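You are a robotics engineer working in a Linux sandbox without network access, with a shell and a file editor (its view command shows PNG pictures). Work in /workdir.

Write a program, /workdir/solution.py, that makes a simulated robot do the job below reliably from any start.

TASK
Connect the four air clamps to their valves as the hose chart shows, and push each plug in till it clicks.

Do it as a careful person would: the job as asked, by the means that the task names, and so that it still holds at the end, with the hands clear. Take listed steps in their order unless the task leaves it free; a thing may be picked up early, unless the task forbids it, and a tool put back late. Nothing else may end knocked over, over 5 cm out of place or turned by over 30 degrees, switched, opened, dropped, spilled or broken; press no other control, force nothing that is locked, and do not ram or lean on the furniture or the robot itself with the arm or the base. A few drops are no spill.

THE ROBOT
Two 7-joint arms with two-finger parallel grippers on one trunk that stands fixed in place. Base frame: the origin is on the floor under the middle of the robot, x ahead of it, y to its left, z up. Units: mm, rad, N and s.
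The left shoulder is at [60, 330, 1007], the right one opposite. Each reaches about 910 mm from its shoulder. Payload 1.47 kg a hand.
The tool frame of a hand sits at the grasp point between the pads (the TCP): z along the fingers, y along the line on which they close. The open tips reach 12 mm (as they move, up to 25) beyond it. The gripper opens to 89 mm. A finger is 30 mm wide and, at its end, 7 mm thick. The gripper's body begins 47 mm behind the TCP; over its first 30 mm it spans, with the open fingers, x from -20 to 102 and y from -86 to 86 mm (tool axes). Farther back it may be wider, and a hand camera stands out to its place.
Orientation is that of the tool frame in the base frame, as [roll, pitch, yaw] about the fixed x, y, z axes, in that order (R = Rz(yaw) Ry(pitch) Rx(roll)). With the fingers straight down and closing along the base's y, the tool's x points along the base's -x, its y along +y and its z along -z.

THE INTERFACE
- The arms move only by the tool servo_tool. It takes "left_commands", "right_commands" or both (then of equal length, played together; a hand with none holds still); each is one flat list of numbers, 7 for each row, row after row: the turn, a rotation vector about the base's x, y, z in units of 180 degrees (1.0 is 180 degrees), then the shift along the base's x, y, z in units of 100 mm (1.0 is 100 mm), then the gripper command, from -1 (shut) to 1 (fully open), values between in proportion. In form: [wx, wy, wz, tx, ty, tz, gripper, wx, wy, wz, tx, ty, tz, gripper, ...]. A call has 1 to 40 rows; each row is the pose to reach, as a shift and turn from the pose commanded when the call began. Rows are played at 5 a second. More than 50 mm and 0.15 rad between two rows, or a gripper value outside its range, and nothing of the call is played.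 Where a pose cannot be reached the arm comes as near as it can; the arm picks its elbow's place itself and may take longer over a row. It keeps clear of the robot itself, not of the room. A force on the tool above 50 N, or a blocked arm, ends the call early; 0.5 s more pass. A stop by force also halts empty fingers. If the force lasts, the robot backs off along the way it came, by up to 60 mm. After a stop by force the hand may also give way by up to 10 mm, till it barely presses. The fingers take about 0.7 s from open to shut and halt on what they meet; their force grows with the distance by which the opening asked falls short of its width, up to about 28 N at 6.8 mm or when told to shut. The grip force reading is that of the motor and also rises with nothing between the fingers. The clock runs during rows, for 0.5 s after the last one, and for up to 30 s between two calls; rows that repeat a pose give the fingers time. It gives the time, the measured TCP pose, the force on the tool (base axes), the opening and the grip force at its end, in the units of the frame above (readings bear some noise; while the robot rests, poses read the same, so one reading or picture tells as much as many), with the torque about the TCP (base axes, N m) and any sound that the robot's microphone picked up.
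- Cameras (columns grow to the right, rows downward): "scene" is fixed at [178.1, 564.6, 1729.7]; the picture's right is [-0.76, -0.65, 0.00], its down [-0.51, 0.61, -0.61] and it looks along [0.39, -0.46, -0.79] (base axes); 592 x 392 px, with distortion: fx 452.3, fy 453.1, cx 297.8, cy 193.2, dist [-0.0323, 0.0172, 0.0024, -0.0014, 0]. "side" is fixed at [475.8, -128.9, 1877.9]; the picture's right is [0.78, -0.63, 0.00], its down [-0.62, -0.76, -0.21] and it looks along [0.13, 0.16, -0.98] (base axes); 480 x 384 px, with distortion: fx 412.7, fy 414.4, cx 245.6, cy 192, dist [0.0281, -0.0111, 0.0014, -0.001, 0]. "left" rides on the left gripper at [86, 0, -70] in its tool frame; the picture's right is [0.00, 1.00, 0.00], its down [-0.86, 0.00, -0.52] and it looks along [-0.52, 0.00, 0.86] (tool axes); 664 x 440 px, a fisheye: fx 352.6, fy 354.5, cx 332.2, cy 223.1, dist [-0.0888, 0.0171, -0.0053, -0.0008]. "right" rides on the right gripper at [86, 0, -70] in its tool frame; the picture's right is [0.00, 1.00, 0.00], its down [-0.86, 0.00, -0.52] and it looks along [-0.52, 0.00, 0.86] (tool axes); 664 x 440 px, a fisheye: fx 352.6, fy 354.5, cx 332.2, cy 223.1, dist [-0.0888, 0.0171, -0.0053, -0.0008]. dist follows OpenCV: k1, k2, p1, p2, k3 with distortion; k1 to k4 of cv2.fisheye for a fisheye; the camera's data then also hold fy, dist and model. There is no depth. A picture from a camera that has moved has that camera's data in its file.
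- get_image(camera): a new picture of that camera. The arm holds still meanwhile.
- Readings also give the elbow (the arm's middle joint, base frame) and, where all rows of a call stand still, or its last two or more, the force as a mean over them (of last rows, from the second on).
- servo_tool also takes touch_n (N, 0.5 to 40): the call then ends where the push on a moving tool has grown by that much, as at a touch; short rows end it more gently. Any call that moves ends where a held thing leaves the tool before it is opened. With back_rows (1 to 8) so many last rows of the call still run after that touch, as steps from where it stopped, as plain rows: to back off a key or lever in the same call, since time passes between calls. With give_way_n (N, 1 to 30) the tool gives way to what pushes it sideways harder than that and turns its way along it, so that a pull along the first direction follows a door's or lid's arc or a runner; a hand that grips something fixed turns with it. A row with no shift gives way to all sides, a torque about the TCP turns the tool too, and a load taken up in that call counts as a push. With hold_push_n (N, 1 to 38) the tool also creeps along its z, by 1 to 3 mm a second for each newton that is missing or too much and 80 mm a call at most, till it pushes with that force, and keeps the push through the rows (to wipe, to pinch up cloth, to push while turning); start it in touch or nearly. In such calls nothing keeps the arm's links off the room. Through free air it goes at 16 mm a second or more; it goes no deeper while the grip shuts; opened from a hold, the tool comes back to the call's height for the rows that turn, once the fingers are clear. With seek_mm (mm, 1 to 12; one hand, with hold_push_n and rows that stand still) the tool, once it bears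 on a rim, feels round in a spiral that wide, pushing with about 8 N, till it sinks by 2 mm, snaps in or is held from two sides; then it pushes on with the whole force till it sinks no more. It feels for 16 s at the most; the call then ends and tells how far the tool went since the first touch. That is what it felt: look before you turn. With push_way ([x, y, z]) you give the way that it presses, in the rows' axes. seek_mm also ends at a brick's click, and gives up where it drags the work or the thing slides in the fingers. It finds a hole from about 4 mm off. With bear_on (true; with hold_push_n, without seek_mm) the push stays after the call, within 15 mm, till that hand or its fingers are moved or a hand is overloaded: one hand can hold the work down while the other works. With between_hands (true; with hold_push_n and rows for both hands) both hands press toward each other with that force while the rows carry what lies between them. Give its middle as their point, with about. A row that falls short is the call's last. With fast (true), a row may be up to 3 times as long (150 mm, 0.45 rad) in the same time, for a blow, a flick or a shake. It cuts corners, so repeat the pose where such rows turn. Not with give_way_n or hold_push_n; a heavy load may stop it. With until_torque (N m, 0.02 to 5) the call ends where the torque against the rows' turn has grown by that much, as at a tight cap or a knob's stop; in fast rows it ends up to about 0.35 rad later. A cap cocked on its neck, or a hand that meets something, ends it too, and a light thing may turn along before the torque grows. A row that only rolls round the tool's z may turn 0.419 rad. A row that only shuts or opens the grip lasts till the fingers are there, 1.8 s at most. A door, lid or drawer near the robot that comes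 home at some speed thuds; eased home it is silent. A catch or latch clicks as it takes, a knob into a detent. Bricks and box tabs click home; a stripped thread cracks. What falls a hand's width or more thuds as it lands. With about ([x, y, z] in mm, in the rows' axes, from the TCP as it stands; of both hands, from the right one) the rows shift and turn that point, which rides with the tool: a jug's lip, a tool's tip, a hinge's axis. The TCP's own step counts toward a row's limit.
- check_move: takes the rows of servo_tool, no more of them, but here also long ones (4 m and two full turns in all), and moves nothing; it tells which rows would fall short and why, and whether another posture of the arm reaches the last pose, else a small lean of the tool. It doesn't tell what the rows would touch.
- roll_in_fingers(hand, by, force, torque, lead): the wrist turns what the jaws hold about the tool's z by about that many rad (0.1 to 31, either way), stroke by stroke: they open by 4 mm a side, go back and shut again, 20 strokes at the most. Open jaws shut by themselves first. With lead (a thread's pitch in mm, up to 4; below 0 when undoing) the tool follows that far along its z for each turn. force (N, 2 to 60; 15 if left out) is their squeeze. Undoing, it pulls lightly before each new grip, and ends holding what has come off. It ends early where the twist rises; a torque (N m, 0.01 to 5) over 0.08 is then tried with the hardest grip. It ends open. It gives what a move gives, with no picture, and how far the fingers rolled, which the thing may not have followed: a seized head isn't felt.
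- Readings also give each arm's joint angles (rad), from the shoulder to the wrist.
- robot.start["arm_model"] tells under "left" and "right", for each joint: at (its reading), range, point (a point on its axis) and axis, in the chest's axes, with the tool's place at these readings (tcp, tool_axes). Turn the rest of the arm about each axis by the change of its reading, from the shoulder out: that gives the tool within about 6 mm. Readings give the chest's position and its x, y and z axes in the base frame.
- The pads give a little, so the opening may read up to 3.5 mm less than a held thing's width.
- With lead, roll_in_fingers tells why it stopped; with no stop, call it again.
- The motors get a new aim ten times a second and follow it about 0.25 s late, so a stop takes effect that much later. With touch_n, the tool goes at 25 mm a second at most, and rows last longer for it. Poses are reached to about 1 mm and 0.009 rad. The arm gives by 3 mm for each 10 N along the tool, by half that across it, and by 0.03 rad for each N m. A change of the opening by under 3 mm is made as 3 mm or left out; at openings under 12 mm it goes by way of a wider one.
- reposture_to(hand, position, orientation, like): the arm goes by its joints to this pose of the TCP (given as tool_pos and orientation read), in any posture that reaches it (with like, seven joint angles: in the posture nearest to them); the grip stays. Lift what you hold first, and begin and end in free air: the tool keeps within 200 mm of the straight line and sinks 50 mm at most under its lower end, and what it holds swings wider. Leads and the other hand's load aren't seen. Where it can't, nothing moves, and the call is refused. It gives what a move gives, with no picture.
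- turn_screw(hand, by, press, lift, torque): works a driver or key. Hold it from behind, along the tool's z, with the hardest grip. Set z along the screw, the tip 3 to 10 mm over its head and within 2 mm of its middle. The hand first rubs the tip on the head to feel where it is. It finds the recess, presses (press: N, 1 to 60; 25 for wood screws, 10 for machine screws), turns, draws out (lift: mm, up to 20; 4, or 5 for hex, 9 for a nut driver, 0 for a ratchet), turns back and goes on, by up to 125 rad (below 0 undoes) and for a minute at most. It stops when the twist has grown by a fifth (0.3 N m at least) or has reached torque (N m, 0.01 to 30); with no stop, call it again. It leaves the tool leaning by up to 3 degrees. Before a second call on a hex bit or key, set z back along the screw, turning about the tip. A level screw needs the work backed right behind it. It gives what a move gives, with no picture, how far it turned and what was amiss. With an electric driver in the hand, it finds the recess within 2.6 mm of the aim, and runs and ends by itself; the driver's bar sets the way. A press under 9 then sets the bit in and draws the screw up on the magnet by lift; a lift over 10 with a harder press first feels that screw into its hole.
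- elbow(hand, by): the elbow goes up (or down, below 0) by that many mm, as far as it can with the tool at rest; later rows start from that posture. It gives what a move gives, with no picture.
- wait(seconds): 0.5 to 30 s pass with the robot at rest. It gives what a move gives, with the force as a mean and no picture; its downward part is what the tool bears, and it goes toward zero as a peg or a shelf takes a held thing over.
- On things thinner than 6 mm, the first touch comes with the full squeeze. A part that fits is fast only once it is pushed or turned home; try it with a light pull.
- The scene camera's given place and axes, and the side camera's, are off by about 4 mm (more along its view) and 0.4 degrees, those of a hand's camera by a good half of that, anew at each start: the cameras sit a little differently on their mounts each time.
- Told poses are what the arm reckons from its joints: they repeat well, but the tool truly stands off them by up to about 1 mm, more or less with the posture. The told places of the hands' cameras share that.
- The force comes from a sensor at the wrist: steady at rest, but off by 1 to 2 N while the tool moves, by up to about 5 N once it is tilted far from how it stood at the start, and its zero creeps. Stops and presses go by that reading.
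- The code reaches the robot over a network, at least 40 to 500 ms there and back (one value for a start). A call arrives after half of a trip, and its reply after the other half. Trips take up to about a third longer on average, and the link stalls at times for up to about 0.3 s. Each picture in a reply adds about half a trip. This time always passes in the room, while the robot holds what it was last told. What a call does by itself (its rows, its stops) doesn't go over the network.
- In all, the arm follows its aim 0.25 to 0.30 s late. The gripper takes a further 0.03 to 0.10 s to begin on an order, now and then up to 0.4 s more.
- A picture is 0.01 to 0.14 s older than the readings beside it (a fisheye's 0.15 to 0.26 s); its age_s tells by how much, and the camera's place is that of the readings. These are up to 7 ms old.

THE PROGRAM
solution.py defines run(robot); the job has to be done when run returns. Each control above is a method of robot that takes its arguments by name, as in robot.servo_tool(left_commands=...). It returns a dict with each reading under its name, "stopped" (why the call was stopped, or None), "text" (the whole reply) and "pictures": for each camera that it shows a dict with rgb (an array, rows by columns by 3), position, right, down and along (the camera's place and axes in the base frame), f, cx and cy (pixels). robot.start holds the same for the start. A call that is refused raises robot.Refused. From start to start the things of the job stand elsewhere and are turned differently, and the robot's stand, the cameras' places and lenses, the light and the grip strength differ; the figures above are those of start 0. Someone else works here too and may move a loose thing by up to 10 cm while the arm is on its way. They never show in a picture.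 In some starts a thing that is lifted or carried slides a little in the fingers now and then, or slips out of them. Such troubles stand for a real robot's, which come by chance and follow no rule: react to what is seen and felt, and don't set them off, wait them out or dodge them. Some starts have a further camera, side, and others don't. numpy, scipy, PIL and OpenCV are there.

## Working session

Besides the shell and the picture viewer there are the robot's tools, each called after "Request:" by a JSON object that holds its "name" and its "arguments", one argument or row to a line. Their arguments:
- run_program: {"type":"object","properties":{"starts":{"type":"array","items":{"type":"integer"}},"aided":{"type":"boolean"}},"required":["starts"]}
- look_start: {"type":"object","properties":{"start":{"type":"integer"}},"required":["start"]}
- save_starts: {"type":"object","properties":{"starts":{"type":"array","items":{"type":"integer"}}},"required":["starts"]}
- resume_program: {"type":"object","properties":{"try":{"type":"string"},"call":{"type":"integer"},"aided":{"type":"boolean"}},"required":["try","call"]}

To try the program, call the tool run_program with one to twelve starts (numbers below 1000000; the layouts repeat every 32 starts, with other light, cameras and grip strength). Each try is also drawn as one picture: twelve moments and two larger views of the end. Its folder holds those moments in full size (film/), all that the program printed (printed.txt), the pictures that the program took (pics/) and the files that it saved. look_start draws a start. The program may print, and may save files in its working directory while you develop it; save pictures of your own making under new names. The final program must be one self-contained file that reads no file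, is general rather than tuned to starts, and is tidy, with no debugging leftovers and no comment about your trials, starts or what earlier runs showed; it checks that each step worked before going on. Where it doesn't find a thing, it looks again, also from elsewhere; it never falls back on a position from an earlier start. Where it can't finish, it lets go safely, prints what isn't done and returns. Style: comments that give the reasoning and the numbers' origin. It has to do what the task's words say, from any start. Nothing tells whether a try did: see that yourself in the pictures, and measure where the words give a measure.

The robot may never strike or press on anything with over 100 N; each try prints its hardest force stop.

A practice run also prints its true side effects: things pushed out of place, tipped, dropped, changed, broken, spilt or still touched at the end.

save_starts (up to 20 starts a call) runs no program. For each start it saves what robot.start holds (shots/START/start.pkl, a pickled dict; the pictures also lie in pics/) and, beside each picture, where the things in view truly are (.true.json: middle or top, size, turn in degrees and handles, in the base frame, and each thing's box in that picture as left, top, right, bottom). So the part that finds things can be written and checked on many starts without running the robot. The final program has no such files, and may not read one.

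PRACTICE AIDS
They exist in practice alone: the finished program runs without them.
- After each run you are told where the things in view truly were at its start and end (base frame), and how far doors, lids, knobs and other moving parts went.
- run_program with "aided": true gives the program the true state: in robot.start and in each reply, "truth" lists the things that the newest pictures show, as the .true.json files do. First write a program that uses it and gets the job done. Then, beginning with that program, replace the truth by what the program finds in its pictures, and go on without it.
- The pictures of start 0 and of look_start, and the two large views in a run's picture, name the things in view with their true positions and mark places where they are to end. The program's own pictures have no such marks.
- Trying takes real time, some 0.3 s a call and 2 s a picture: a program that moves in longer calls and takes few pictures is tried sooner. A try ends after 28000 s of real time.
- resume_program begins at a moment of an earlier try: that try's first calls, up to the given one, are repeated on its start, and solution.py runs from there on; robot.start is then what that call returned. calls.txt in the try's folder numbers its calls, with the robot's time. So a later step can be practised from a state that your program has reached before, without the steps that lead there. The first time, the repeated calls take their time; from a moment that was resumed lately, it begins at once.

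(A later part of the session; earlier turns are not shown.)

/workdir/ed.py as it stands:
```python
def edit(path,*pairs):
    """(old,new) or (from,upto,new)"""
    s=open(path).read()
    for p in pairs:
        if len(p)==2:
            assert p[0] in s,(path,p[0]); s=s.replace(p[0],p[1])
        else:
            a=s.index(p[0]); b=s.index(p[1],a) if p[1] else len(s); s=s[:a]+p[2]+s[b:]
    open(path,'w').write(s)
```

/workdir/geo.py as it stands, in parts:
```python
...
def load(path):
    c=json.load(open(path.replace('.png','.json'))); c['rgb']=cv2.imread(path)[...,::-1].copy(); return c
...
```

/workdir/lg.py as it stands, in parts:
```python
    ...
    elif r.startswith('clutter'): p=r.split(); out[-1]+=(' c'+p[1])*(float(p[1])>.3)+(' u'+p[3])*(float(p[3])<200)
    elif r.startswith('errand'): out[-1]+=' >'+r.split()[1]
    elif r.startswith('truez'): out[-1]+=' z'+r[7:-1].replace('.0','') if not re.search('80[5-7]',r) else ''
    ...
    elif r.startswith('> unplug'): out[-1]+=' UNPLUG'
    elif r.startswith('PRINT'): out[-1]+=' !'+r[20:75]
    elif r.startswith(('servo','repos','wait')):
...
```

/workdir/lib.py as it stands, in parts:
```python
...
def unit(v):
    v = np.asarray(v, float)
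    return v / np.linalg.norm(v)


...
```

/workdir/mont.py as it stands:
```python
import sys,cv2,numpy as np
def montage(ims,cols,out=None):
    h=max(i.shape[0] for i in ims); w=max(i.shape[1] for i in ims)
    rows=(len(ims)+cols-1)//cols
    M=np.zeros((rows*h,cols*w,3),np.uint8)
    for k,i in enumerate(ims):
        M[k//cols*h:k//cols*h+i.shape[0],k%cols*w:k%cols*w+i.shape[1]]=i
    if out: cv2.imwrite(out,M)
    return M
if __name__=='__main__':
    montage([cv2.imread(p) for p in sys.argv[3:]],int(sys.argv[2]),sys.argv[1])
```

```bash
cd /workdir && ls runs/026_start33/film; python3 -c "
import cv2,glob
from mont import montage
f=sorted(glob.glob('runs/026_start33/film/*.png'))
im=cv2.imread(f[5]); print(im.shape); cv2.imwrite('v/a.png',im)"
```

```text
00_0s.png
01_21s.png
02_37s.png
03_57s.png
04_76s.png
05_92s.png
06_113s.png
07_133s.png
08_158s.png
09_192s.png
10_214s.png
11_238s.png
(400, 640, 3)
```

View /workdir/v/a.png

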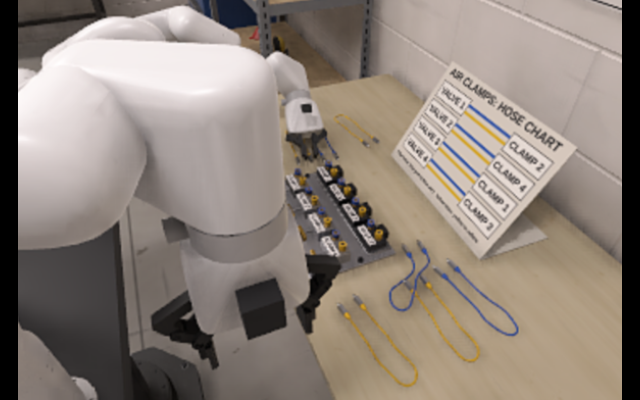

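```bash
cd /workdir && python3 - <<'EOF'
import cv2,json,pickle,numpy as np
from lib import *
out=[]
for s in range(32):
    st=pickle.load(open(f'shots/{s}/start.pkl','rb')); p=st['pictures']['scene']
    for h in ('left','right'):
        pos=np.array(st[h+'_tool_pos']); ax=Rotation.from_euler('xyz',st[h+'_orientation']).as_matrix()
        R=np.array([p[k] for k in ('right','down','along')]); K=np.array([[p['f'],0,p['cx']],[0,p['fy'],p['cy']],[0,0,1]])
        pr=lambda P: cv2.projectPoints((P-p['position'])@R.T,np.zeros(3),np.zeros(3),K,np.array(p['dist']))[0][:,0]
        c=pr((pos-110*ax[:,2])[None])[0]; H,W=p['rgb'].shape[:2]
        d=unit(pos-p['position'])
        if 60<c[0]<W-60 and 60<c[1]<H-60: out.append((abs(d@ax[:,0]),abs(d@ax[:,1]),s,h,c,pr,pos,ax,p,K,R))
ims=[]
for key in (0,1):
  for o in sorted(out,key=lambda o:o[key])[:2]:
    _,_,s,h,c,_,pos,ax,p,K,R=o
    pr=lambda P: cv2.projectPoints((P-p['position'])@R.T,np.zeros(3),np.zeros(3),K,np.array(p['dist']))[0][:,0]
    im=cv2.resize(p['rgb'][...,::-1].copy(),None,fx=3,fy=3,interpolation=cv2.INTER_CUBIC)
    for z,r in ((-77,54),(-150,54),(-247,54)):
        P=pos+np.array([[r*np.cos(a),r*np.sin(a),z] for a in np.linspace(0,6.28,40)])@ax.T
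        cv2.polylines(im,[np.int32(pr(P)*3+1)],True,(0,0,255),1)
    im=np.pad(im,((200,200),(200,200),(0,0))); x,y=(c*3+200).astype(int); ims.append(im[y-190:y+190,x-170:x+170])
cv2.imwrite('v/a.png',np.hstack(ims))
EOF
```

```text
(no output)
```

View /workdir/v/a.png

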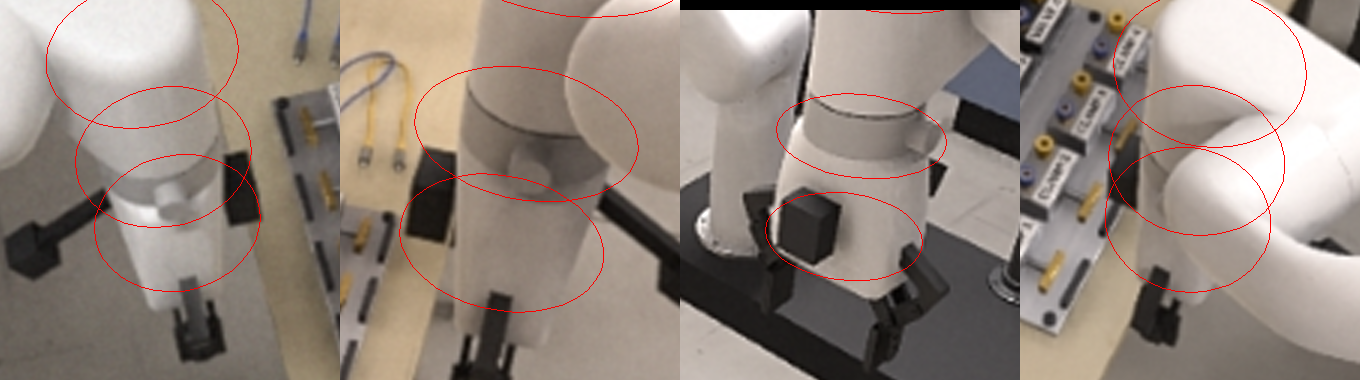

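```bash
cd /workdir && python3 - <<'EOF'
from ed import edit
edit('lg.py',("    elif r.startswith('PRINT'): out[-1]+=' !'+r[20:75]","    elif r.startswith('PRINT tr'): out[-1]+=' !'+r[24:62].replace('fingers shut to','shut').replace(', which is not','')"),
("out[-1]+=' >'+r.split()[1]","out[-1]+=' >'+r.split()[1]+'/'+r.split()[5]"))
EOF
for s in 3 5 7 38 51; do echo == $s; python3 lg.py 025_start$s | cut -c1-150; done
```

```text
== 3

  63 #49 B l >C1y/30 rg y(685,222,-84|0.87) 
 138 #106 F l >V3y/40 y(656,281,111|0.75) 
 210 #154 B l >C1b/30 rg b(590,262,-97|0.77) 
 286 #212 F l >V3b/35 b(639,316,115|0.82) 
 361 #259 B r >C4b/35 rg b(703,-257,103|0.83) 
 439 #316 F r b(650,-299,-120|0.85) V2b- TOW
 472 #333 F r b(692,-309,-105|0.75) V2b- TOW
 506 #350 F r >V2b/40 b(658,-319,-116|0.81) 
 576 #396 B r >C4y/30 rg y(612,-299,69|0.79) 
 652 #454 F r >V2y/35 y(636,-337,-120|0.74) 
 723 #501 B r >V4b/30 ?/13 rg z b(757,-217,71|0.69) 
 803 #561 F r b(727,-217,-94|0.79) C3b- TOW [force#564] !right arm fell short of a pose (stoppe
 825 #575 F r b(728,-216,-97|0.84) C3b- TOW [force#579] !right arm fell short of a pose (stoppe
 843 #589 F r b(726,-217,-91|0.76) C3b- UNPLUG [pop#595] >V4b/30 z CHK(9,-0.6)
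 922 #643 F r t8 >C3b/55 [force#671] -0.4/7 rg z b(695,-229,-103|0.88) 
1010 #705 B r >V4y/40 ?/-22 z y(739,-303,90|0.62) 
1075 #751 F r >C3y/84 z y(729,-304,-111|0.66)  !right arm was refused a posture (it fo !right arm was refused a posture (it fo !right arm was refused 
== 5

  64 #49 B l >C1b/30 rg b(619,228,-98|0.82) 
 139 #107 F l >V3b/35 b(613,311,125|0.83) 
 212 #154 B l u140 >C1y/30 y(820,148,-60|0.60) 
 274 #200 F l >V3y/40 y(620,270,125|0.87) 
 347 #248 B r >C4b/30 rg b(681,-304,87|0.72) 
 420 #305 F r >V2b/40 b(645,-315,-119|0.88) 
 491 #352 B r >C4y/30 y(556,-246,81|0.70) 
 548 #393 F r >V2y/35 y(663,-342,-110|0.79) 
 621 #442 B r b(854,-325,85|0.92) V4b@-117- TOW
 647 #459 B r c0.35 >V4b/30 z b(787,-307,68|0.84) 
 712 #505 F r >C3b/84 z b(661,-279,-139|0.78) 
 778 #551 B r y(762,-249,103|0.69) V4y@-97- TOW
 811 #568 B r t1 >V4y/30 z y(671,-281,99|0.68) 
 873 #614 F r >C3y/84 z y(700,-351,-123|0.75) 
 943 #662 B l y(848,263,-89|0.87) V1y@92- TOW
 970 #679 B l >V1y/30 ?/13 rg z y(809,176,-33|0.58) 
1050 #738 F l >C2y/84 z y(722,298,117|0.68) 
1112 #781 B l >V1b/30 ?/-22 b(697,227,-68|0.70) 
1174 #827 F l >C2b/84 b(719,315,111|0.65)  CHK(16,0.1)
== 7

  73 #51 B l t3 >C1y/35 y(706,157,-104|0.75) 
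 135 #95 F l >V3y/84 -3.5/-23 0.1/-3 rg !shut 0.0 mm t
 203 #142 F l y(771,-83,-117|0.81) V3y- UNPLUG [pop#148] >C1y/30 x rg 0.1/11 NOTHOME x x x x x x x x !plug did not go in
 398 #301 B l >C1b/30 rg b(564,140,-80|0.83)  CHK(1,0.5)
 488 #369 F l >V3b/84 x x x x -1.2/1 rg !shut 0.0 mm t
 602 #456 F l c0.37 u121 b(768,-91,-109|0.72) V3b- UNPLUG [pop#462] >C1b/30 CHK(1,0.4)
 678 #507 F l >V3b/84 x x 0.3/2 rg !shut 0.0 mm t
 778 #581 F l fe=None UNPLUG [pop#587] >C1b/30 CHK(1,0.5)
 854 #632 F l >V3b/84 0.1/1 rg !shut 0.0 mm t
 928 #683 F l fe=None UNPLUG [pop#689] >C1b/30 -1.2/7 rg z809 CHK(1,0.4)
1026 #751 F l c0.38 !shut 2.9 mm t
1055 #772 F l c0.36 !shut 3.6 mm t
== 38

  68 #47 B r u128 >C4y/30 rg y(602,-245,111|0.72) 
 152 #103 F r >V2y/84 -2.7/-8 rg !shut 0.0 mm t
 231 #150 F r y(771,3,129|0.66) V2y- TOW
 270 #168 F r >V2y/30 y(647,-312,-35|0.77) 
 343 #212 B r u145 >C4b/30 rg z b(762,-185,79|0.64) 
 430 #270 F r >V2b/35 z b(646,-298,-113|0.79) 
 516 #319 B l >C1y/35 x x x x x y(697,255,-104|0.77) 
 641 #407 F l >V3y/35 rg -3.0/7 rg NOTHOME y(672,331,107|0.76) 
 814 #519 B l >C1b/30 rg b(608,322,-88|0.85) 
 899 #576 F l >V3b/30 -5.0/4 rg b(649,366,113|0.79) 
1010 #645 B l u132 b(853,179,-106|0.77) V1b@97- TOW
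1045 #662 B l u150 t12 >V1b/40 [pop#698] z808 b(644,273,-124|0.82)  CHK(8,-0.7)
1136 #720 F l UNPLUG [pop#725] >C1y/30 CHK(8,-0.1)
1221 #769 F l >V3y/30 -2.7/-25 x x x -5.0/7 rg !shut 3.1 mm t
1341 #851 F l fe=None UNPLUG [pop#857] >C1y/30 CHK(8,-0.3)
1428 #904 F l !plug is no longer there
== 51

  63 #49 B l >C1b/30 -7.0/8 rg b(585,202,-88|0.84) 
 144 #108 F l >V3b/40 b(611,288,128|0.78) 
 218 #156 B l y(817,143,-102|0.79) C1y@102- TOW
 244 #173 B l y(886,252,-83|0.86) C1y@102- TOW
 273 #190 B l >C1y/40 z y(617,354,-130|0.79) 
 333 #232 F l t14 >V3y/84 -5.5/-27 [force#258] -0.4/-1 rg ?/6 rg !shut 0.0 mm t
 433 #306 F l fe=None UNPLUG [pop#312] >C1y/30 z CHK(3,-0.3)
 508 #356 F l >V3y/84 -1.2/-4 rg !shut 0.0 mm t
 583 #403 F l fe=None UNPLUG [pop#409] >C1y/30 z CHK(3,-0.3)
 661 #455 F l >V3y/84 -4.2/-26 -1.9/-5 rg !shut 0.0 mm t
 732 #502 F l fe=None UNPLUG [pop#508] >C1y/30 z CHK(3,0.6)
 808 #552 F l >V3y/84 -3.5/-26 -11.4/2 rg !left arm fell short of a pose (None)
 881 #600 F l fe=None UNPLUG [pop#606] >C1y/30 z CHK(3,0.6)
```

```bash
cd /workdir && grep -m1 -B7 "refused a posture" runs/025_start3/log.txt | cut -c1-140;  grep -m1 -B5 "refused a posture" runs/025_start43/log.txt | cut -c1-140; grep -h -A6 "press_home  = True" runs/025_start5/log.txt | grep -A4 -E "q \[ ?-?[0-9.]+ +(1\.[5-9]|2\.)" | cut -c1-120 | head -24; for s in 12 43; do python3 lg.py 025_start$s | grep -E "short|force|refus" | cut -c1-150; done
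```

```text
1118.6 #781 < press_home  = True
1119.8 #782     servo 2 [604.6 -69.8 814.3] F [-0.2 -1.4 -0.1] w 22.5 q [ 1.9  1.7 -1.3  2.1 -0.1  0.1  2. ]   
1121.6 #783     servo 6 [556.9 -53.4 904. ] F [-0.1 -1.4 -0.3] w 22.5 q [ 2.1  1.5 -1.4  2.3 -0.2  0.2  1.8]   
1122.7 #785 truez []
1122.7 #785 < bring r . y(729,-304,-111|0.66) (EC3y) = True
1122.7 #785 > park 
1123.8 #786     servo 1 [557.6 -53.2 934. ] F [-0.1 -1.1 -0.5] w 22.5 q [ 2.1  1.5 -1.5  2.3 -0.2  0.2  1.8]   
1123.8 #787 ! park the right arm was refused a posture (it found no way there; nothing moved)
 280.4 #192 < press_home  = True
 282.1 #193     servo 2 [603.6  16.5 814.4] F [0.2 0.1 0.3] w 22.0 q [ 0.6  0.5 -0.1  1.9 -0.7  0.4 -1.8]   
 284.0 #194     servo 6 [551.7  14.  902.6] F [0.3 0.2 0. ] w 22.0 q [ 0.7  0.3 -0.   2.  -0.7  0.6 -1.9]   
 285.1 #196 truez [806.0]
 286.4 #197     servo 2 [552.1  14.2 951.9] F [0.1 0.3 0.4] w 88.7 q [ 0.6  0.2  0.   2.  -0.6  0.7 -2. ]   
 286.4 #198 PRINT trying again: the left arm was refused a posture (it found no way there; nothing moved)
 757.7 #537     servo 2 [603.4 -39.4 814. ] F [-1.4 -0.9 -6. ] w 22.3 q [ 1.9  1.8 -1.3  2.2  0.3 -0.2  1.7]   
 759.5 #538     servo 6 [553.6 -35.9 903.6] F [-1.4 -0.5 -6.7] w 22.3 q [ 2.1  1.6 -1.3  2.4  0.2 -0.2  1.5]   
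 760.6 #540 truez []
 760.6 #540 < bring r . b(661,-279,-139|0.78) (EC3b) = True
 761.5 #541     servo 1 [553.9 -35.4 934.6] F [-1.4 -0.6 -5.7] w 22.3 q [ 2.1  1.5 -1.4  2.4  0.2 -0.2  1.5]   
 765.8 #542     repos 0 [ -62.6  199.3 1195.6] F [1.2 0.7 0.1] w 22.3 q [ 2.1  0.  -0.3  1.5  0.   1.3  1.5]   
--
 858.8 #601 < press_home  = True
 860.5 #602     servo 2 [ 691.1 -156.6  813.3] F [ 0.1  0.2 -1.5] w 21.6 q [ 0.5  0.6 -0.2  1.9 -0.4  0.2 -2.4]   
--
 918.6 #646     servo 2 [604.6 -70.2 816.9] F [-2.  -0.6 -6.6] w 22.3 q [ 1.9  1.7 -1.3  2.1 -0.4  0.1  2.2]   
 920.5 #647     servo 6 [557.3 -52.9 906.9] F [-1.9 -0.6 -6.6] w 22.3 q [ 2.1  1.4 -1.4  2.3 -0.5  0.2  2.1]   
 921.5 #649 truez []
 921.5 #649 < bring r . y(700,-351,-123|0.75) (EC3y) = True
 921.5 #649 > park 
--
1092.5 #767     servo 2 [606.3  -0.3 816. ] F [-4.2  1.4 -2.7] w 21.6 q [ 1.9  1.8 -1.3  2.1  0.3 -0.1  1.6]   
1094.3 #768     servo 6 [556.5  -4.2 906.6] F [-4.   1.4 -2.5] w 21.6 q [ 2.1  1.6 -1.4  2.3  0.2 -0.1  1.5]   
1095.3 #770 truez []
1095.3 #770 < bring l . y(722,298,117|0.68) (EC2y) = True
1096.4 #771     servo 1 [556.7  -4.  934.3] F [-4.2  1.4 -2.4] w 21.6 q [ 2.1  1.6 -1.4  2.3  0.2 -0.1  1.4]   
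1099.9 #772     repos 0 [ -62.1 -198.1 1195.1] F [0.6 0.8 0.5] w 21.6 q [ 2.  -0.  -0.2  1.5 -0.   1.3  1.4]   
--
1160.0 #814 < press_home  = True
 325 #232 F l t10 >V3y/84 -17.7/-40 !left arm fell short of a pose (None)
 550 #388 F l >V3y/84 [force#419] ?/10 rg !left arm fell short of a pose (None)
 235 #167 F l b(765,-91,-113|0.75) V3b- UNPLUG [pop#173] >C1b/30 !left arm was refused a posture (it fou
 468 #318 F l >V3b/84 x x x [force#375] -0.7/11 NOTHOME 0.1/1 rg !shut 0.0 mm t
```

```bash
cd /workdir; ls; wc -l src/*; cat build.sh; cat src/a_geo.py
```

```text
base.py
build.sh
dbg.py
debug_tail.py
ed.py
exp1.py
exp2.py
exp3.py
geo.py
kin.py
lg.py
lg.sh
lib.py
log.txt
mkres.py
mont.py
old
pics
res.py
rr.py
runs
shots
show.sh
solution.py
sp.py
src
start0
t1.py
t10.py
t11.py
t12.py
t13.py
t14.py
t15.py
t16.py
t17.py
t18.py
t19.py
t2.py
t20.py
t21.py
t22.py
t3.py
t4.py
t5.py
t6.py
t7.py
t8.py
t9.py
tt.py
up.py
v
  100 src/a_geo.py
  121 src/b_plate.py
  213 src/c_bench.py
   81 src/d_chart.py
  174 src/e_arm.py
   53 src/f_room.py
  234 src/g_plan.py
  333 src/h_hand.py
  229 src/i_job.py
 1538 total
#!/bin/bash
# build.sh [debug file]: lib.py = the sources; solution.py = the sources (+ a debug tail)
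cd /workdir; cat src/?_*.py > lib.py; cat lib.py $@ > solution.py
import itertools

import cv2
import numpy as np
from scipy.optimize import least_squares
from scipy.spatial.transform import Rotation

UP = np.array([0.0, 0.0, 1.0])
COLOURS = ("blue", "yellow")


def unit(v):
    v = np.asarray(v, float)
    return v / np.linalg.norm(v)


def heading(angle):
    return np.array([np.cos(angle), np.sin(angle), 0.0])


def azimuth(v):
    return np.arctan2(v[1], v[0])


def wrap(angle):
    return (angle + np.pi) % (2 * np.pi) - np.pi


def turn(rotvec):
    return Rotation.from_rotvec(rotvec).as_matrix()


def turn_between(a, b):
    """The rotation vector that takes orientation a to orientation b."""
    return Rotation.from_matrix(b @ a.T).as_rotvec()


def frame(z, x):
    """Tool axes with the given z and with x as near to the given one as can be."""
    z = unit(z)
    x = unit(x - z * np.dot(x, z))
    return np.stack([x, np.cross(z, x), z], 1)


def ramp(value, low, high):
    return np.clip((value - low) / (high - low), 0, 1)


def box_distance(points, low, high):
    return np.linalg.norm(np.maximum(np.maximum(low - points, points - high), 0), axis=1)


def lookup(image, uv):
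    """Bilinear samples of an image at columns and rows uv, zero outside it."""
    flat = uv.reshape(-1, 2).astype(np.float32)
    count = len(flat)
    # cv2.remap takes no side over 32767, so the list is folded into rows.
    flat = np.pad(flat, ((0, -count % 256), (0, 0))).reshape(-1, 256, 2)
    values = cv2.remap(image, flat, None, cv2.INTER_LINEAR)
    return values.reshape((-1,) + image.shape[2:])[:count].reshape(uv.shape[:-1] + image.shape[2:])


class View:
    """A picture of a hand's fisheye camera, with the camera's pose."""

    def __init__(self, picture, mount=np.zeros(6)):
        self.picture = picture
        self.rgb = np.asarray(picture["rgb"], np.float32)
        self.grey = self.rgb.mean(2)
        self.remount(mount)

    def remount(self, mount):
        """Corrects the told pose by a turn and a shift in the camera's own axes."""
        axes = np.array([self.picture[k] for k in ("right", "down", "along")], float).T
        self.pos = np.array(self.picture["position"], float) + axes @ mount[3:]
        self.axes = axes @ turn(mount[:3])

    def project(self, points):
        d = (points - self.pos) @ self.axes
        r = np.hypot(d[..., 0], d[..., 1]) + 1e-9
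        t = np.minimum(np.arctan2(r, d[..., 2]), 1.5)
        k, t2 = self.picture["dist"], t * t
        scale = t * (1 + t2 * (k[0] + t2 * (k[1] + t2 * (k[2] + t2 * k[3])))) / r
        return np.stack([self.picture["f"] * d[..., 0] * scale + self.picture["cx"],
                         self.picture["fy"] * d[..., 1] * scale + self.picture["cy"]], -1)

    def sample(self, image, points):
        return lookup(image, self.project(points))


class Grid:
    """A level raster in the base frame; rows run along x and columns along y."""

    def __init__(self, x, y, z, step=1.0):
        self.origin, self.step = np.array([x[0], y[0]], float), step
        xs, ys = np.meshgrid(np.arange(*x, step), np.arange(*y, step), indexing="ij")
        self.points = np.stack([xs, ys, np.full_like(xs, z)], -1)

    def sample(self, image, points):
        return lookup(image, ((points[..., :2] - self.origin) / self.step)[..., ::-1])
```

```bash
cd /workdir; cat src/e_arm.py; cat src/f_room.py
```

```text
# ------------------------------------------------------------------ the arms

FULL_OPENING = 89.0
FINGER_TIP = 24.7           # the nearly shut fingers' ends lie this far beyond the TCP
FINGER_HALF = 15.0          # half a finger's width
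WRIST = 247.0               # the wrist lies this far behind the TCP
WRIST_REACH = 685.0         # and works well up to this far from the shoulder
CAMERA_AT = np.array([86.0, 0.0, -70.0])
CAMERA_TILT = 0.543         # the camera looks this far (rad) from the tool's z toward its -x
ELBOW_UP = np.array([0.6, 0.6, -0.3, 1.6, 0.0, 1.0, 0.0])   # the posture that all others are sought near
# Balls (x, y, z, radius in tool axes) that cover the hand behind its fingers, and the camera.
HAND_BALLS = np.array([(0, -28, -30, 18), (0, 28, -30, 18), (0, -50, -60, 20), (0, 50, -60, 20), (0, 0, -60, 20),
                       (8, 0, -85, 30), (0, -28, -105, 35), (0, 28, -105, 35), (0, 0, -150, 42),
                       (0, 0, -200, 44), (0, 0, -250, 50), (94, 0, -83, 22), (62, 0, -115, 14)], float)


class Setback(Exception):
    """A step did not work out; the job goes on from a fresh look."""


def aimed(eye, target, top):
    """The tool pose that puts the camera at eye, with the picture's top toward top."""
    axes = frame(target - eye, top) @ turn([0, CAMERA_TILT, 0])
    return eye - axes @ CAMERA_AT, axes


class Arm:
    """One arm: its kinematics, its last readings and its moves."""

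    def __init__(self, robot, name):
        self.robot, self.name, self.side = robot, name, 1 if name == "left" else -1
        start = robot.start
        model, chest = start["arm_model"][name], np.array(start["chest axes"], float).T
        self.rest, self.limits = np.array(model["at"]), np.array(model["range"])
        self.pivots = np.array(model["point"]) @ chest.T + start["chest position"]
        self.spindles = np.array([unit(chest @ a) for a in model["axis"]])
        self.crosses = np.array([np.cross(np.eye(3), a) for a in self.spindles])
        self.rest_pos = chest @ model["tcp"] + start["chest position"]
        self.rest_axes = Rotation.from_matrix(chest @ np.array(model["tool_axes"]).T).as_matrix()
        self.opening = FULL_OPENING
        self.mount = np.zeros(6)
        self.plate = None
        self.sounds = ""
        self.note(start)

    def note(self, reply):
        self.pos = np.array(reply[self.name + "_tool_pos"], float)
        self.axes = Rotation.from_euler("xyz", reply[self.name + "_orientation"]).as_matrix()
        self.force = np.array(reply[self.name + "_force"], float)
        self.joints = np.array(reply[self.name + "_joint angles"], float)
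        self.width, self.stopped = reply[self.name + "_width"], reply["stopped"]
        self.sounds += str(reply.get("heard") or "")

    def heard(self, sound):
        """Whether a sound was heard since it was last forgotten."""
        return sound in self.sounds

    def forget(self, sound):
        self.sounds = self.sounds.replace(sound, "")

    def forward(self, joints):
        """The tool's position and axes, and each joint's point and axis."""
        change = (joints - self.rest)[:, None, None]
        turns = np.eye(3) + np.sin(change) * self.crosses + (1 - np.cos(change)) * self.crosses @ self.crosses
        axes, shift, pivots, spindles = np.eye(3), np.zeros(3), np.zeros((7, 3)), np.zeros((7, 3))
        for i in range(7):
            pivots[i], spindles[i] = axes @ self.pivots[i] + shift, axes @ self.spindles[i]
            axes = axes @ turns[i]
            shift = pivots[i] - axes @ self.pivots[i]
        return axes @ self.rest_pos + shift, axes @ self.rest_axes, pivots, spindles

    def span(self, pos, axes):
        return np.linalg.norm(pos - WRIST * axes[:, 2] - self.pivots[0])

    def solve(self, pos, axes, near=None):
        """Joint angles for a pose, or None: the elbow-up ones, or those next to near."""
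        if self.span(pos, axes) > WRIST_REACH + 35:
            return None
        low, high = self.limits[:, 0] + 0.08, self.limits[:, 1] - 0.08
        low[3] = 0.55       # the elbow stays bent: stretched out, the arm cannot steer its tool
        joints = (ELBOW_UP if near is None else near).copy()
        for count in range(50):
            here, here_axes, pivots, spindles = self.forward(joints)
            error = np.r_[(pos - here) / 300, turn_between(here_axes, axes)]
            if np.abs(error).max() < 2e-3 and (near is not None or count > 10):
                joints[6] = wrap(joints[6]) if near is None else joints[6]
                return joints if low[6] < joints[6] < high[6] else None
            jacobian = np.vstack([np.cross(spindles, here - pivots).T / 300, spindles.T])
            for _ in range(2):
                inverse = jacobian.T @ np.linalg.inv(jacobian @ jacobian.T + 1e-3 * np.eye(6))
                step = inverse @ error
                if near is None and count < 30:
                    step += 0.3 * (np.eye(7) - inverse @ jacobian)[:, :6] @ (ELBOW_UP - joints)[:6]
                stuck = np.r_[(((joints <= low) & (step < 0)) | ((joints >= high) & (step > 0)))[:6], False]
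                if not stuck.any():
                    break
                jacobian[:, stuck] = 0
            joints += step / max(1, np.abs(step).max() / 0.4)
            joints[:6] = np.clip(joints, low, high)[:6]
        return None

    def drawn_in(self, pose):
        """A pose, moved level toward the shoulder as far as the arm's reach needs."""
        pos, axes = pose
        arm = pos - WRIST * axes[:, 2] - self.pivots[0]
        excess = np.hypot(*arm[:2]) - np.sqrt(WRIST_REACH ** 2 - arm[2] ** 2)
        return pos - max(excess, 0) * heading(azimuth(arm)), axes

    def balls(self, joints):
        """Centres and radii of balls that cover the hand, the wrist and the forearm."""
        pos, axes, pivots, _ = self.forward(joints)
        forearm = np.linspace(pivots[3], pivots[5], 5)
        return np.r_[pos + HAND_BALLS[:, :3] @ axes.T, forearm], np.r_[HAND_BALLS[:, 3], [60] * 5]

    def send(self, rows, **options):
        """Plays rows of (turn, shift) from the pose last commanded."""
        grip = float(np.clip(2 * self.opening / FULL_OPENING - 1, -1, 1))
        numbers = [float(v) for spin, shift in rows for v in (*spin / np.pi, *shift / 100, grip)]
        try:
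            self.note(self.robot.servo_tool(**{self.name + "_commands": numbers}, **options))
        except self.robot.Refused as refusal:
            raise Setback(f"the {self.name} arm was refused a move ({refusal})")

    def follow(self, poses, step=40.0, rest=0, **options):
        """Goes through poses in straight lines, in rows of at most step mm and 0.13 rad.

        The last row is repeated rest times, for the arm to settle.
        """
        waypoints, (pos, axes) = [], (self.pos, self.axes)
        for next_pos, next_axes in poses:
            spin = turn_between(axes, next_axes)
            count = int(max(np.linalg.norm(next_pos - pos) / step, np.linalg.norm(spin) / 0.13)) + 1
            waypoints += [(pos + (next_pos - pos) * k / count, turn(spin * k / count) @ axes)
                          for k in range(1, count + 1)]
            pos, axes = next_pos, next_axes
        waypoints += waypoints[-1:] * rest
        for first in range(0, len(waypoints), 40):
            self.send([(turn_between(self.axes, a), p - self.pos) for p, a in waypoints[first:first + 40]], **options)
            if self.stopped:
                break

    def travel(self, *poses, step=40.0, rest=0):
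        """Follows poses through free air and makes sure of having arrived."""
        self.follow(poses, step, rest)
        pos, axes = poses[-1]
        # Rows count from the pose commanded, which lay off the true one if the hand began under load.
        if not self.stopped and 4 < np.linalg.norm(pos - self.pos) < 25 and np.linalg.norm(self.force) < 5:
            self.follow(poses[-1:], step, rest)
        if self.stopped or np.linalg.norm(pos - self.pos) > 8 or np.linalg.norm(turn_between(self.axes, axes)) > 0.1:
            raise Setback(f"the {self.name} arm fell short of a pose ({self.stopped})")

    def swing(self, joints):
        """Goes to a posture by the joints."""
        pos, axes, _, _ = self.forward(joints)
        try:
            self.note(self.robot.reposture_to(
                hand=self.name, position=pos.tolist(), like=joints.tolist(),
                orientation=Rotation.from_matrix(axes).as_euler("xyz").tolist()))
        except self.robot.Refused as refusal:
            raise Setback(f"the {self.name} arm was refused a posture ({refusal})")
        if self.stopped:
            raise Setback(f"the {self.name} arm was stopped ({self.stopped})")

    def set_opening(self, opening):
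        self.opening = opening
        if abs(self.width - opening) > 1:
            self.send([(np.zeros(3), np.zeros(3))] * 2)

    def look(self):
        # A picture is up to 0.26 s old, so the hand has to stand still before it.
        self.note(self.robot.wait(seconds=0.5))
        return View(self.robot.get_image(camera=self.name)["pictures"][self.name], self.mount)


# ------------------------------------------------------------ keeping clear

class Room:
    """What the arms have to keep clear of: bench, plate, standing plugs and chart."""

    def __init__(self):
        self.plate = None
        self.chart = None
        self.bench = BENCH_GUESS
        self.filled = set()

    def clearance(self, arm, joints):
        """The gap (mm) between an arm and the nearest of these things."""
        centres, radii = arm.balls(joints)
        if self.plate is None:
            # Before anything is known, allow for things 120 mm tall on the bench.
            return (centres[:, 2] - BENCH_GUESS - 120 - radii).min()
        local = self.plate.local(centres)
        gaps = [centres[:, 2] - self.plate.bench,
                box_distance(local, [-140, -170, -60], [75, 170, 15 - PORT_HEIGHT]),
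                box_distance(local, [-125, -156, -60], [72, 156, -12]),
                box_distance(np.c_[np.abs(local[:, 0]), local[:, 1:]], [35, -146, -60], [52, 146, 0])]
        for port in self.filled:
            mouth = self.plate.mouth(port)
            gaps.append(box_distance(centres, mouth - [7, 7, 0], mouth + [7, 7, 40]))
        if self.chart is not None:
            gaps.append(self.chart.distance(centres))
        return (np.min(gaps, 0) - radii).min()

    def posture(self, arm, pose, gap=8, near=None):
        """Joint angles for a pose at which the arm is clear by gap, or None."""
        joints = arm.solve(*pose, near)
        return joints if joints is not None and self.clearance(arm, joints) >= gap else None

    def track(self, arm, joints, poses, gap=8):
        """The posture after going through poses without a change of branch, or None."""
        for pose in poses:
            joints = None if joints is None else self.posture(arm, pose, gap, joints)
        return joints

    def swing_is_clear(self, arm, start, end):
        """Whether a move by the joints keeps well over the bench and the hoses' arches."""
        floor = self.bench + 130
        for joints in np.linspace(start, end, 14)[1:-1]:
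            pos, axes, _, _ = arm.forward(joints)
            tip = pos + FINGER_TIP * axes[:, 2]
            if tip[2] < floor or self.clearance(arm, joints) < 35:
                return False
            if self.chart is not None and self.chart.distance(tip[None])[0] < 50:
                return False
        return True
```

```bash
cd /workdir; cat src/g_plan.py
```

```text
# ------------------------------------------------------------------ planning

GRASP_AT = 12.0             # the fingers' corner goes to the middle of the hexagon
CORNER_GAP = 1.0            # that corner over the bench when the fingers shut
HOME_DEPTH = 10.5           # a clicked plug's tip under the port's mouth
SLANTS = np.radians([30, 35, 25, 40, 45, 50, 55])    # angles between a held plug and the fingers
CROSSWISE = np.radians(84)  # the greatest slant at which the hand clears the clamps' collars at a valve
# Where the camera stands off an upright plug, for the right arm. By choice it
# faces the robot: the fingers then shut along the row, and the arm reaches farthest.
FRONTS = np.radians([175, 185, 160, 193, 145, 222, 130, 232])
# A hose that is laid out ends about this far (mm) from its first port, curled this much (rad) toward the robot.
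LANDING, CURL = 200.0, 0.55
UPRIGHT = np.pi / 2


def holding(way, front, slant):
    """Tool axes that hold a plug pointing along way, the camera on its front side."""
    return frame(np.cos(slant) * way - np.sin(slant) * front, np.sin(slant) * way + np.cos(slant) * front)


def corner_pose(point, axes):
    """The tool pose that puts the fingers' lowest corner at a point."""
    x = FINGER_HALF * np.clip(-50 * axes[2, 0], -1, 1)
    return point - axes @ [x, 0, FINGER_TIP], axes


def shifted(pose, shift):
    return pose[0] + shift, pose[1]


class Grasp:
    """How a lying plug is taken.

    By choice low from behind, by the fingers' corner: the fingers then stand only slant off the
    plug's axis, and the hand goes down between the other plugs once the plug is upright.
    Where the arm cannot get behind a plug, it is taken crosswise from above. The hand
    then lies level at the port, so the camera has to be on the hose's side.
    """

    def __init__(self, plug, slant, floor):
        self.plug, self.crosswise = plug, slant == CROSSWISE
        self.slant = slant if self.crosswise else min(slant, CROSSWISE - plug.tilt)
        axes = self.axes(plug.way, plug.top)
        # The fingers have to stay over the port's collar, which their sloping end passes 9.6 mm from the corner.
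        corner = plug.at(min(PLUG_TIP - HOME_DEPTH - 9.6 * np.tan(slant), GRASP_AT) if slant < CROSSWISE
                         else PLUG_TIP - HOME_DEPTH - 2)
        lowest = corner[2] + min(0, 2 * FINGER_HALF * axes[2, 0])
        corner = corner - plug.top * (lowest - floor - CORNER_GAP) / plug.top[2]
        self.pose = corner - axes @ [-FINGER_HALF, 0, FINGER_TIP], axes
        self.hover = shifted(self.pose, 55 * UP - (0 if self.crosswise else 30) * plug.way)
        # The plug's tip, its direction and the side that lay uppermost, in tool axes.
        self.tip, self.way, self.front = np.array([plug.at(PLUG_TIP) - self.pose[0], plug.way, plug.top]) @ axes

    def axes(self, way, front):
        return holding(way, front, self.slant) * ([-1, -1, 1] if self.crosswise else 1)

    def tip_pose(self, point, axes):
        return point - axes @ self.tip, axes

    def upright(self, point, front):
        return self.tip_pose(point, self.axes(-UP, heading(front)))

    def carry(self, stations):
        """Poses that take the plug through stations of (its tip's place, pitch, yaw)."""
        keys = np.array([np.r_[point, pitch, yaw] for point, pitch, yaw in stations])
        steps = [keys[0]]
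        for last, key in zip(keys, keys[1:]):
            count = int(max(np.linalg.norm((key - last)[:3]) / 80, np.linalg.norm((key - last)[3:]) / 0.4)) + 1
            steps += list(np.linspace(last, key, count + 1)[1:])
        axes = [turn(UP * yaw) @ turn(self.plug.side * (pitch - self.plug.tilt)) @ self.pose[1] for *_, pitch, yaw in steps]
        return [self.tip_pose(step[:3], a) for step, a in zip(steps, axes)]


class Errand:
    """Where a plug has to go.

    A hose's first plug has a direction outward from its port in which the rest
    of the hose is to be laid; its second has the anchor, the first one's port.
    """

    def __init__(self, arm, port, anchor=None, outward=None):
        self.arm, self.port, self.mouth, self.outward = arm, port, arm.plate.mouth(port), outward
        self.anchor = None if anchor is None else arm.plate.mouth(anchor)

    def hang(self):
        """Where the first plug is held for the whole hose to hang clear of the bench."""
        return self.mouth + 300 * heading(self.outward) + 240 * UP

    def route(self, grasp, yaw, standing=None):
        """Poses from the bench, or from the mouth that the plug is standing in, to just over the port.

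        Turns are made with the fingers straight down, where they cost the least reach.
        Standing plugs reach 35 mm over the mouths, and their hoses about 90 mm.
        """
        tip, steep = grasp.plug.at(PLUG_TIP), UPRIGHT - grasp.slant
        stations = [(tip + 25 * UP, grasp.plug.tilt, 0)]
        if self.anchor is None:
            # A hose remembers its fold: carried low, it flips its other plug onto the plate.
            # So it is hung up, that plug is set down, and the hose is drawn straight toward the port.
            way, inward = heading(self.outward), wrap(self.outward + np.pi - grasp.plug.angle)
            if standing is None:
                stations += [((tip + self.hang()) / 2 + 105 * UP, 0.4, inward / 2)]
            else:
                stations = [(standing + 25 * UP, UPRIGHT, 0), (standing + 220 * UP, steep, 0)]
            stations += [(self.hang() + 40 * grasp.crosswise * UP, steep, inward), (self.mouth + 220 * way + 140 * UP, UPRIGHT, inward),
                         (self.mouth + 30 * way + 95 * UP, UPRIGHT, yaw)]
        else:
            # An arc over the anchor leaves the hose no slack to snag with.
            stations += [(0.7 * tip + 0.3 * self.anchor + 140 * UP, steep, 0.15 * yaw),
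                         (self.anchor + 180 * UP, steep, 0.9 * yaw), (self.mouth + 105 * UP, UPRIGHT, yaw)]
        poses = grasp.carry(stations + [(self.mouth + 55 * UP, UPRIGHT, yaw), (self.mouth + 22 * UP, UPRIGHT, yaw)])
        return poses[:1] + [self.arm.drawn_in(pose) for pose in poses[1:-1]] + poses[-1:]


class Planner:
    """Finds grasps and routes that one arm can follow."""

    def __init__(self, arm, room):
        self.arm, self.room, self.plate = arm, room, arm.plate

    def lying(self, point, angle):
        return Plug(None, np.r_[point[:2], self.plate.bench + PLUG_AXIS], angle, 0)

    def reaches(self, poses, gap=4):
        return self.room.track(self.arm, self.room.posture(self.arm, poses[0], gap), poses[1:], gap) is not None

    def takes(self, grasp, onward=()):
        """Whether the arm can make a grasp, with reach to spare for a closer look's corrections, and go on."""
        return (self.arm.span(*grasp.pose) < WRIST_REACH + 22
                and self.reaches([self.arm.drawn_in(grasp.hover), grasp.pose, *onward]))

    def grasp(self, plug, errand, slants=(*SLANTS, CROSSWISE)):
        """A grasp and a turn about the vertical that bring a plug to its port, or None."""
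        for slant in slants:
            grasp = Grasp(plug, slant, self.plate.bench)
            if not self.takes(grasp):
                continue
            for front in -self.arm.side * FRONTS:
                down = grasp.upright(errand.mouth - HOME_DEPTH * UP, front)
                if not self.reaches([down]):
                    continue
                short = wrap(front - plug.angle)
                for yaw in (short, short - 2 * np.pi * np.sign(short)):
                    if abs(yaw) < 5.3 and self.takes(grasp, errand.route(grasp, yaw) + [down]):
                        return grasp, yaw
        return None

    def unplugging(self, port, errand):
        """A grasp of a standing plug, its pose, and the route and turn that lay its hose out anew; or None."""
        mouth = self.plate.mouth(port)
        for slant, front, goal in itertools.product(SLANTS, -self.arm.side * FRONTS, -self.arm.side * FRONTS[:3]):
            grasp = Grasp(self.lying(mouth, front), slant, self.plate.bench)
            pose = grasp.upright(mouth - HOME_DEPTH * UP, front)
            route = errand.route(grasp, goal - front, mouth)
            if self.reaches([pose] + route + [grasp.upright(errand.mouth - HOME_DEPTH * UP, goal)]):
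                return grasp, pose, route, goal - front
        return None

    def lanes(self, bench, link, own):
        """Directions from a link's outer port to lay its hose in, the roomiest first.

        The hose's own plugs, and what can be traced from them, are no obstacles.
        """
        room = bench.room_without(own)
        mouth, second = self.plate.mouth(link[0]), Errand(self.arm, link[1], link[0])
        options = []
        for angle in self.arm.side * np.radians(np.arange(45, 116, 5)):
            # The hose leaves the hand on the side away from the robot, and lands 0.12 rad off that way.
            errand = Errand(self.arm, link[0], outward=angle + 0.12 * self.arm.side)
            spot = self.lying(mouth + LANDING * heading(angle), angle + CURL * self.arm.side)
            gaps = bench.grid.sample(room, np.r_[spot.at(np.arange(-60, 46, 15.0)),
                                                 spot.neck + np.outer([30, 60, 90], heading(angle))])
            # Nearer to the robot than the plate's clamps, the plug could swing over the bench's edge.
            if self.plate.local(errand.hang())[0] > -115:
                options.append((10 * abs(abs(angle) - 1.4) - np.minimum(gaps, 45).mean() - 0.5 * min(gaps.min(), 30),
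                                angle, errand, spot))
        for _, angle, errand, spot in sorted(options):
            hanging = (errand.hang() + 30 * UP, frame(-UP, -heading(angle)))
            if self.reaches([hanging]) and self.grasp(spot, second):
                yield errand, spot

    def staging_spots(self, bench, plug, errand):
        """A few bare places beside the plate from which a loose hose's plug can be brought to its port."""
        side, options = self.arm.side, []
        for x, y, angle in itertools.product(range(-120, 140, 20), range(200, 440, 20), (90, 60, 30, 0)):
            spot = self.lying(self.plate.centre + [x, side * y, 0], -side * np.radians(angle))
            room = bench.grid.sample(bench.room, spot.at(np.array([-40, -20, 0, 20, 45]))).min()
            if room > 12:
                options.append((max(0, 40 - room) / 5 + np.linalg.norm(spot.neck - plug.neck) / 200
                                + abs(angle - 70) / 60 + abs(wrap(spot.angle - plug.angle)) / 2, len(options), spot))
        spots = []
        for _, _, spot in sorted(options):
            # A margin of 25 mm and 15 degrees, since a towed plug does not land exactly.
            beyond = self.lying(spot.neck + [25, 0, 0], spot.angle - side * 0.25)
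            if (all(spot.distance(other) > 35 for other in spots)
                    and self.reaches([Grasp(beyond, SLANTS[0], self.plate.bench).pose]) and self.grasp(spot, errand)):
                spots.append(spot)
                if len(spots) == 4:
                    break
        return spots

    def tow(self, bench, plug, spots):
        """Where to take a plug's hose, and the poses that lay the plug on one of the spots; or None."""
        course = bench.course(plug)
        course = np.c_[course, np.full(len(course), self.plate.bench + 0.5)]
        things = np.maximum(np.maximum(*bench.colour.values()), bench.steel)
        options = []
        for index in range(4, 14):
            way = unit(course[index - 1] - course[index + 1])
            busy = max(bench.spots(things, np.r_[course[index, :2], azimuth(way)], lattice(range(-14, 15, 2), (side,)))
                       for side in (-17, -14, -11, -8, 8, 11, 14, 17))
            for skew, slant, flip in itertools.product((0, -25, 25, -50, 50), (90, 70, 110, 55, 42), (0, 1)):
                cost = 20 * busy + 0.3 * index + abs(skew) / 30 + abs(slant - 80) / 40
                options.append((cost, index, azimuth(way) + np.radians(skew), np.radians(slant), flip))
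        tried = set()
        for _, index, angle, slant, flip in sorted(options):
            key = (index // 4, round(angle / 0.3), slant, flip)
            take = corner_pose(course[index], holding(heading(angle + flip * np.pi), UP, slant))
            if key in tried or tried.add(key) or not self.reaches([shifted(take, 60 * UP), take], 6):
                continue
            for spot in spots:
                # The plug is hung up, set down on its tip, and laid by drawing the hose back.
                lead = PLUG_BOOT + HOSE_STEP * index
                end = spot.at(-lead) + (3 - PLUG_AXIS) * UP
                start, over = course[index], end + (lead + 25) * spot.way
                yaw = wrap(spot.angle - angle)
                poses = [corner_pose(start + (lead + 45) * UP + (over - start) * share, turn(UP * yaw * share) @ take[1])
                         for share in np.linspace(0, 1, 7)]
                poses += [corner_pose(p, poses[-1][1]) for p in (end + 15 * spot.way + 6 * UP, end)]
                if self.reaches([take] + poses, 6):
                    return take, poses
        return None
```

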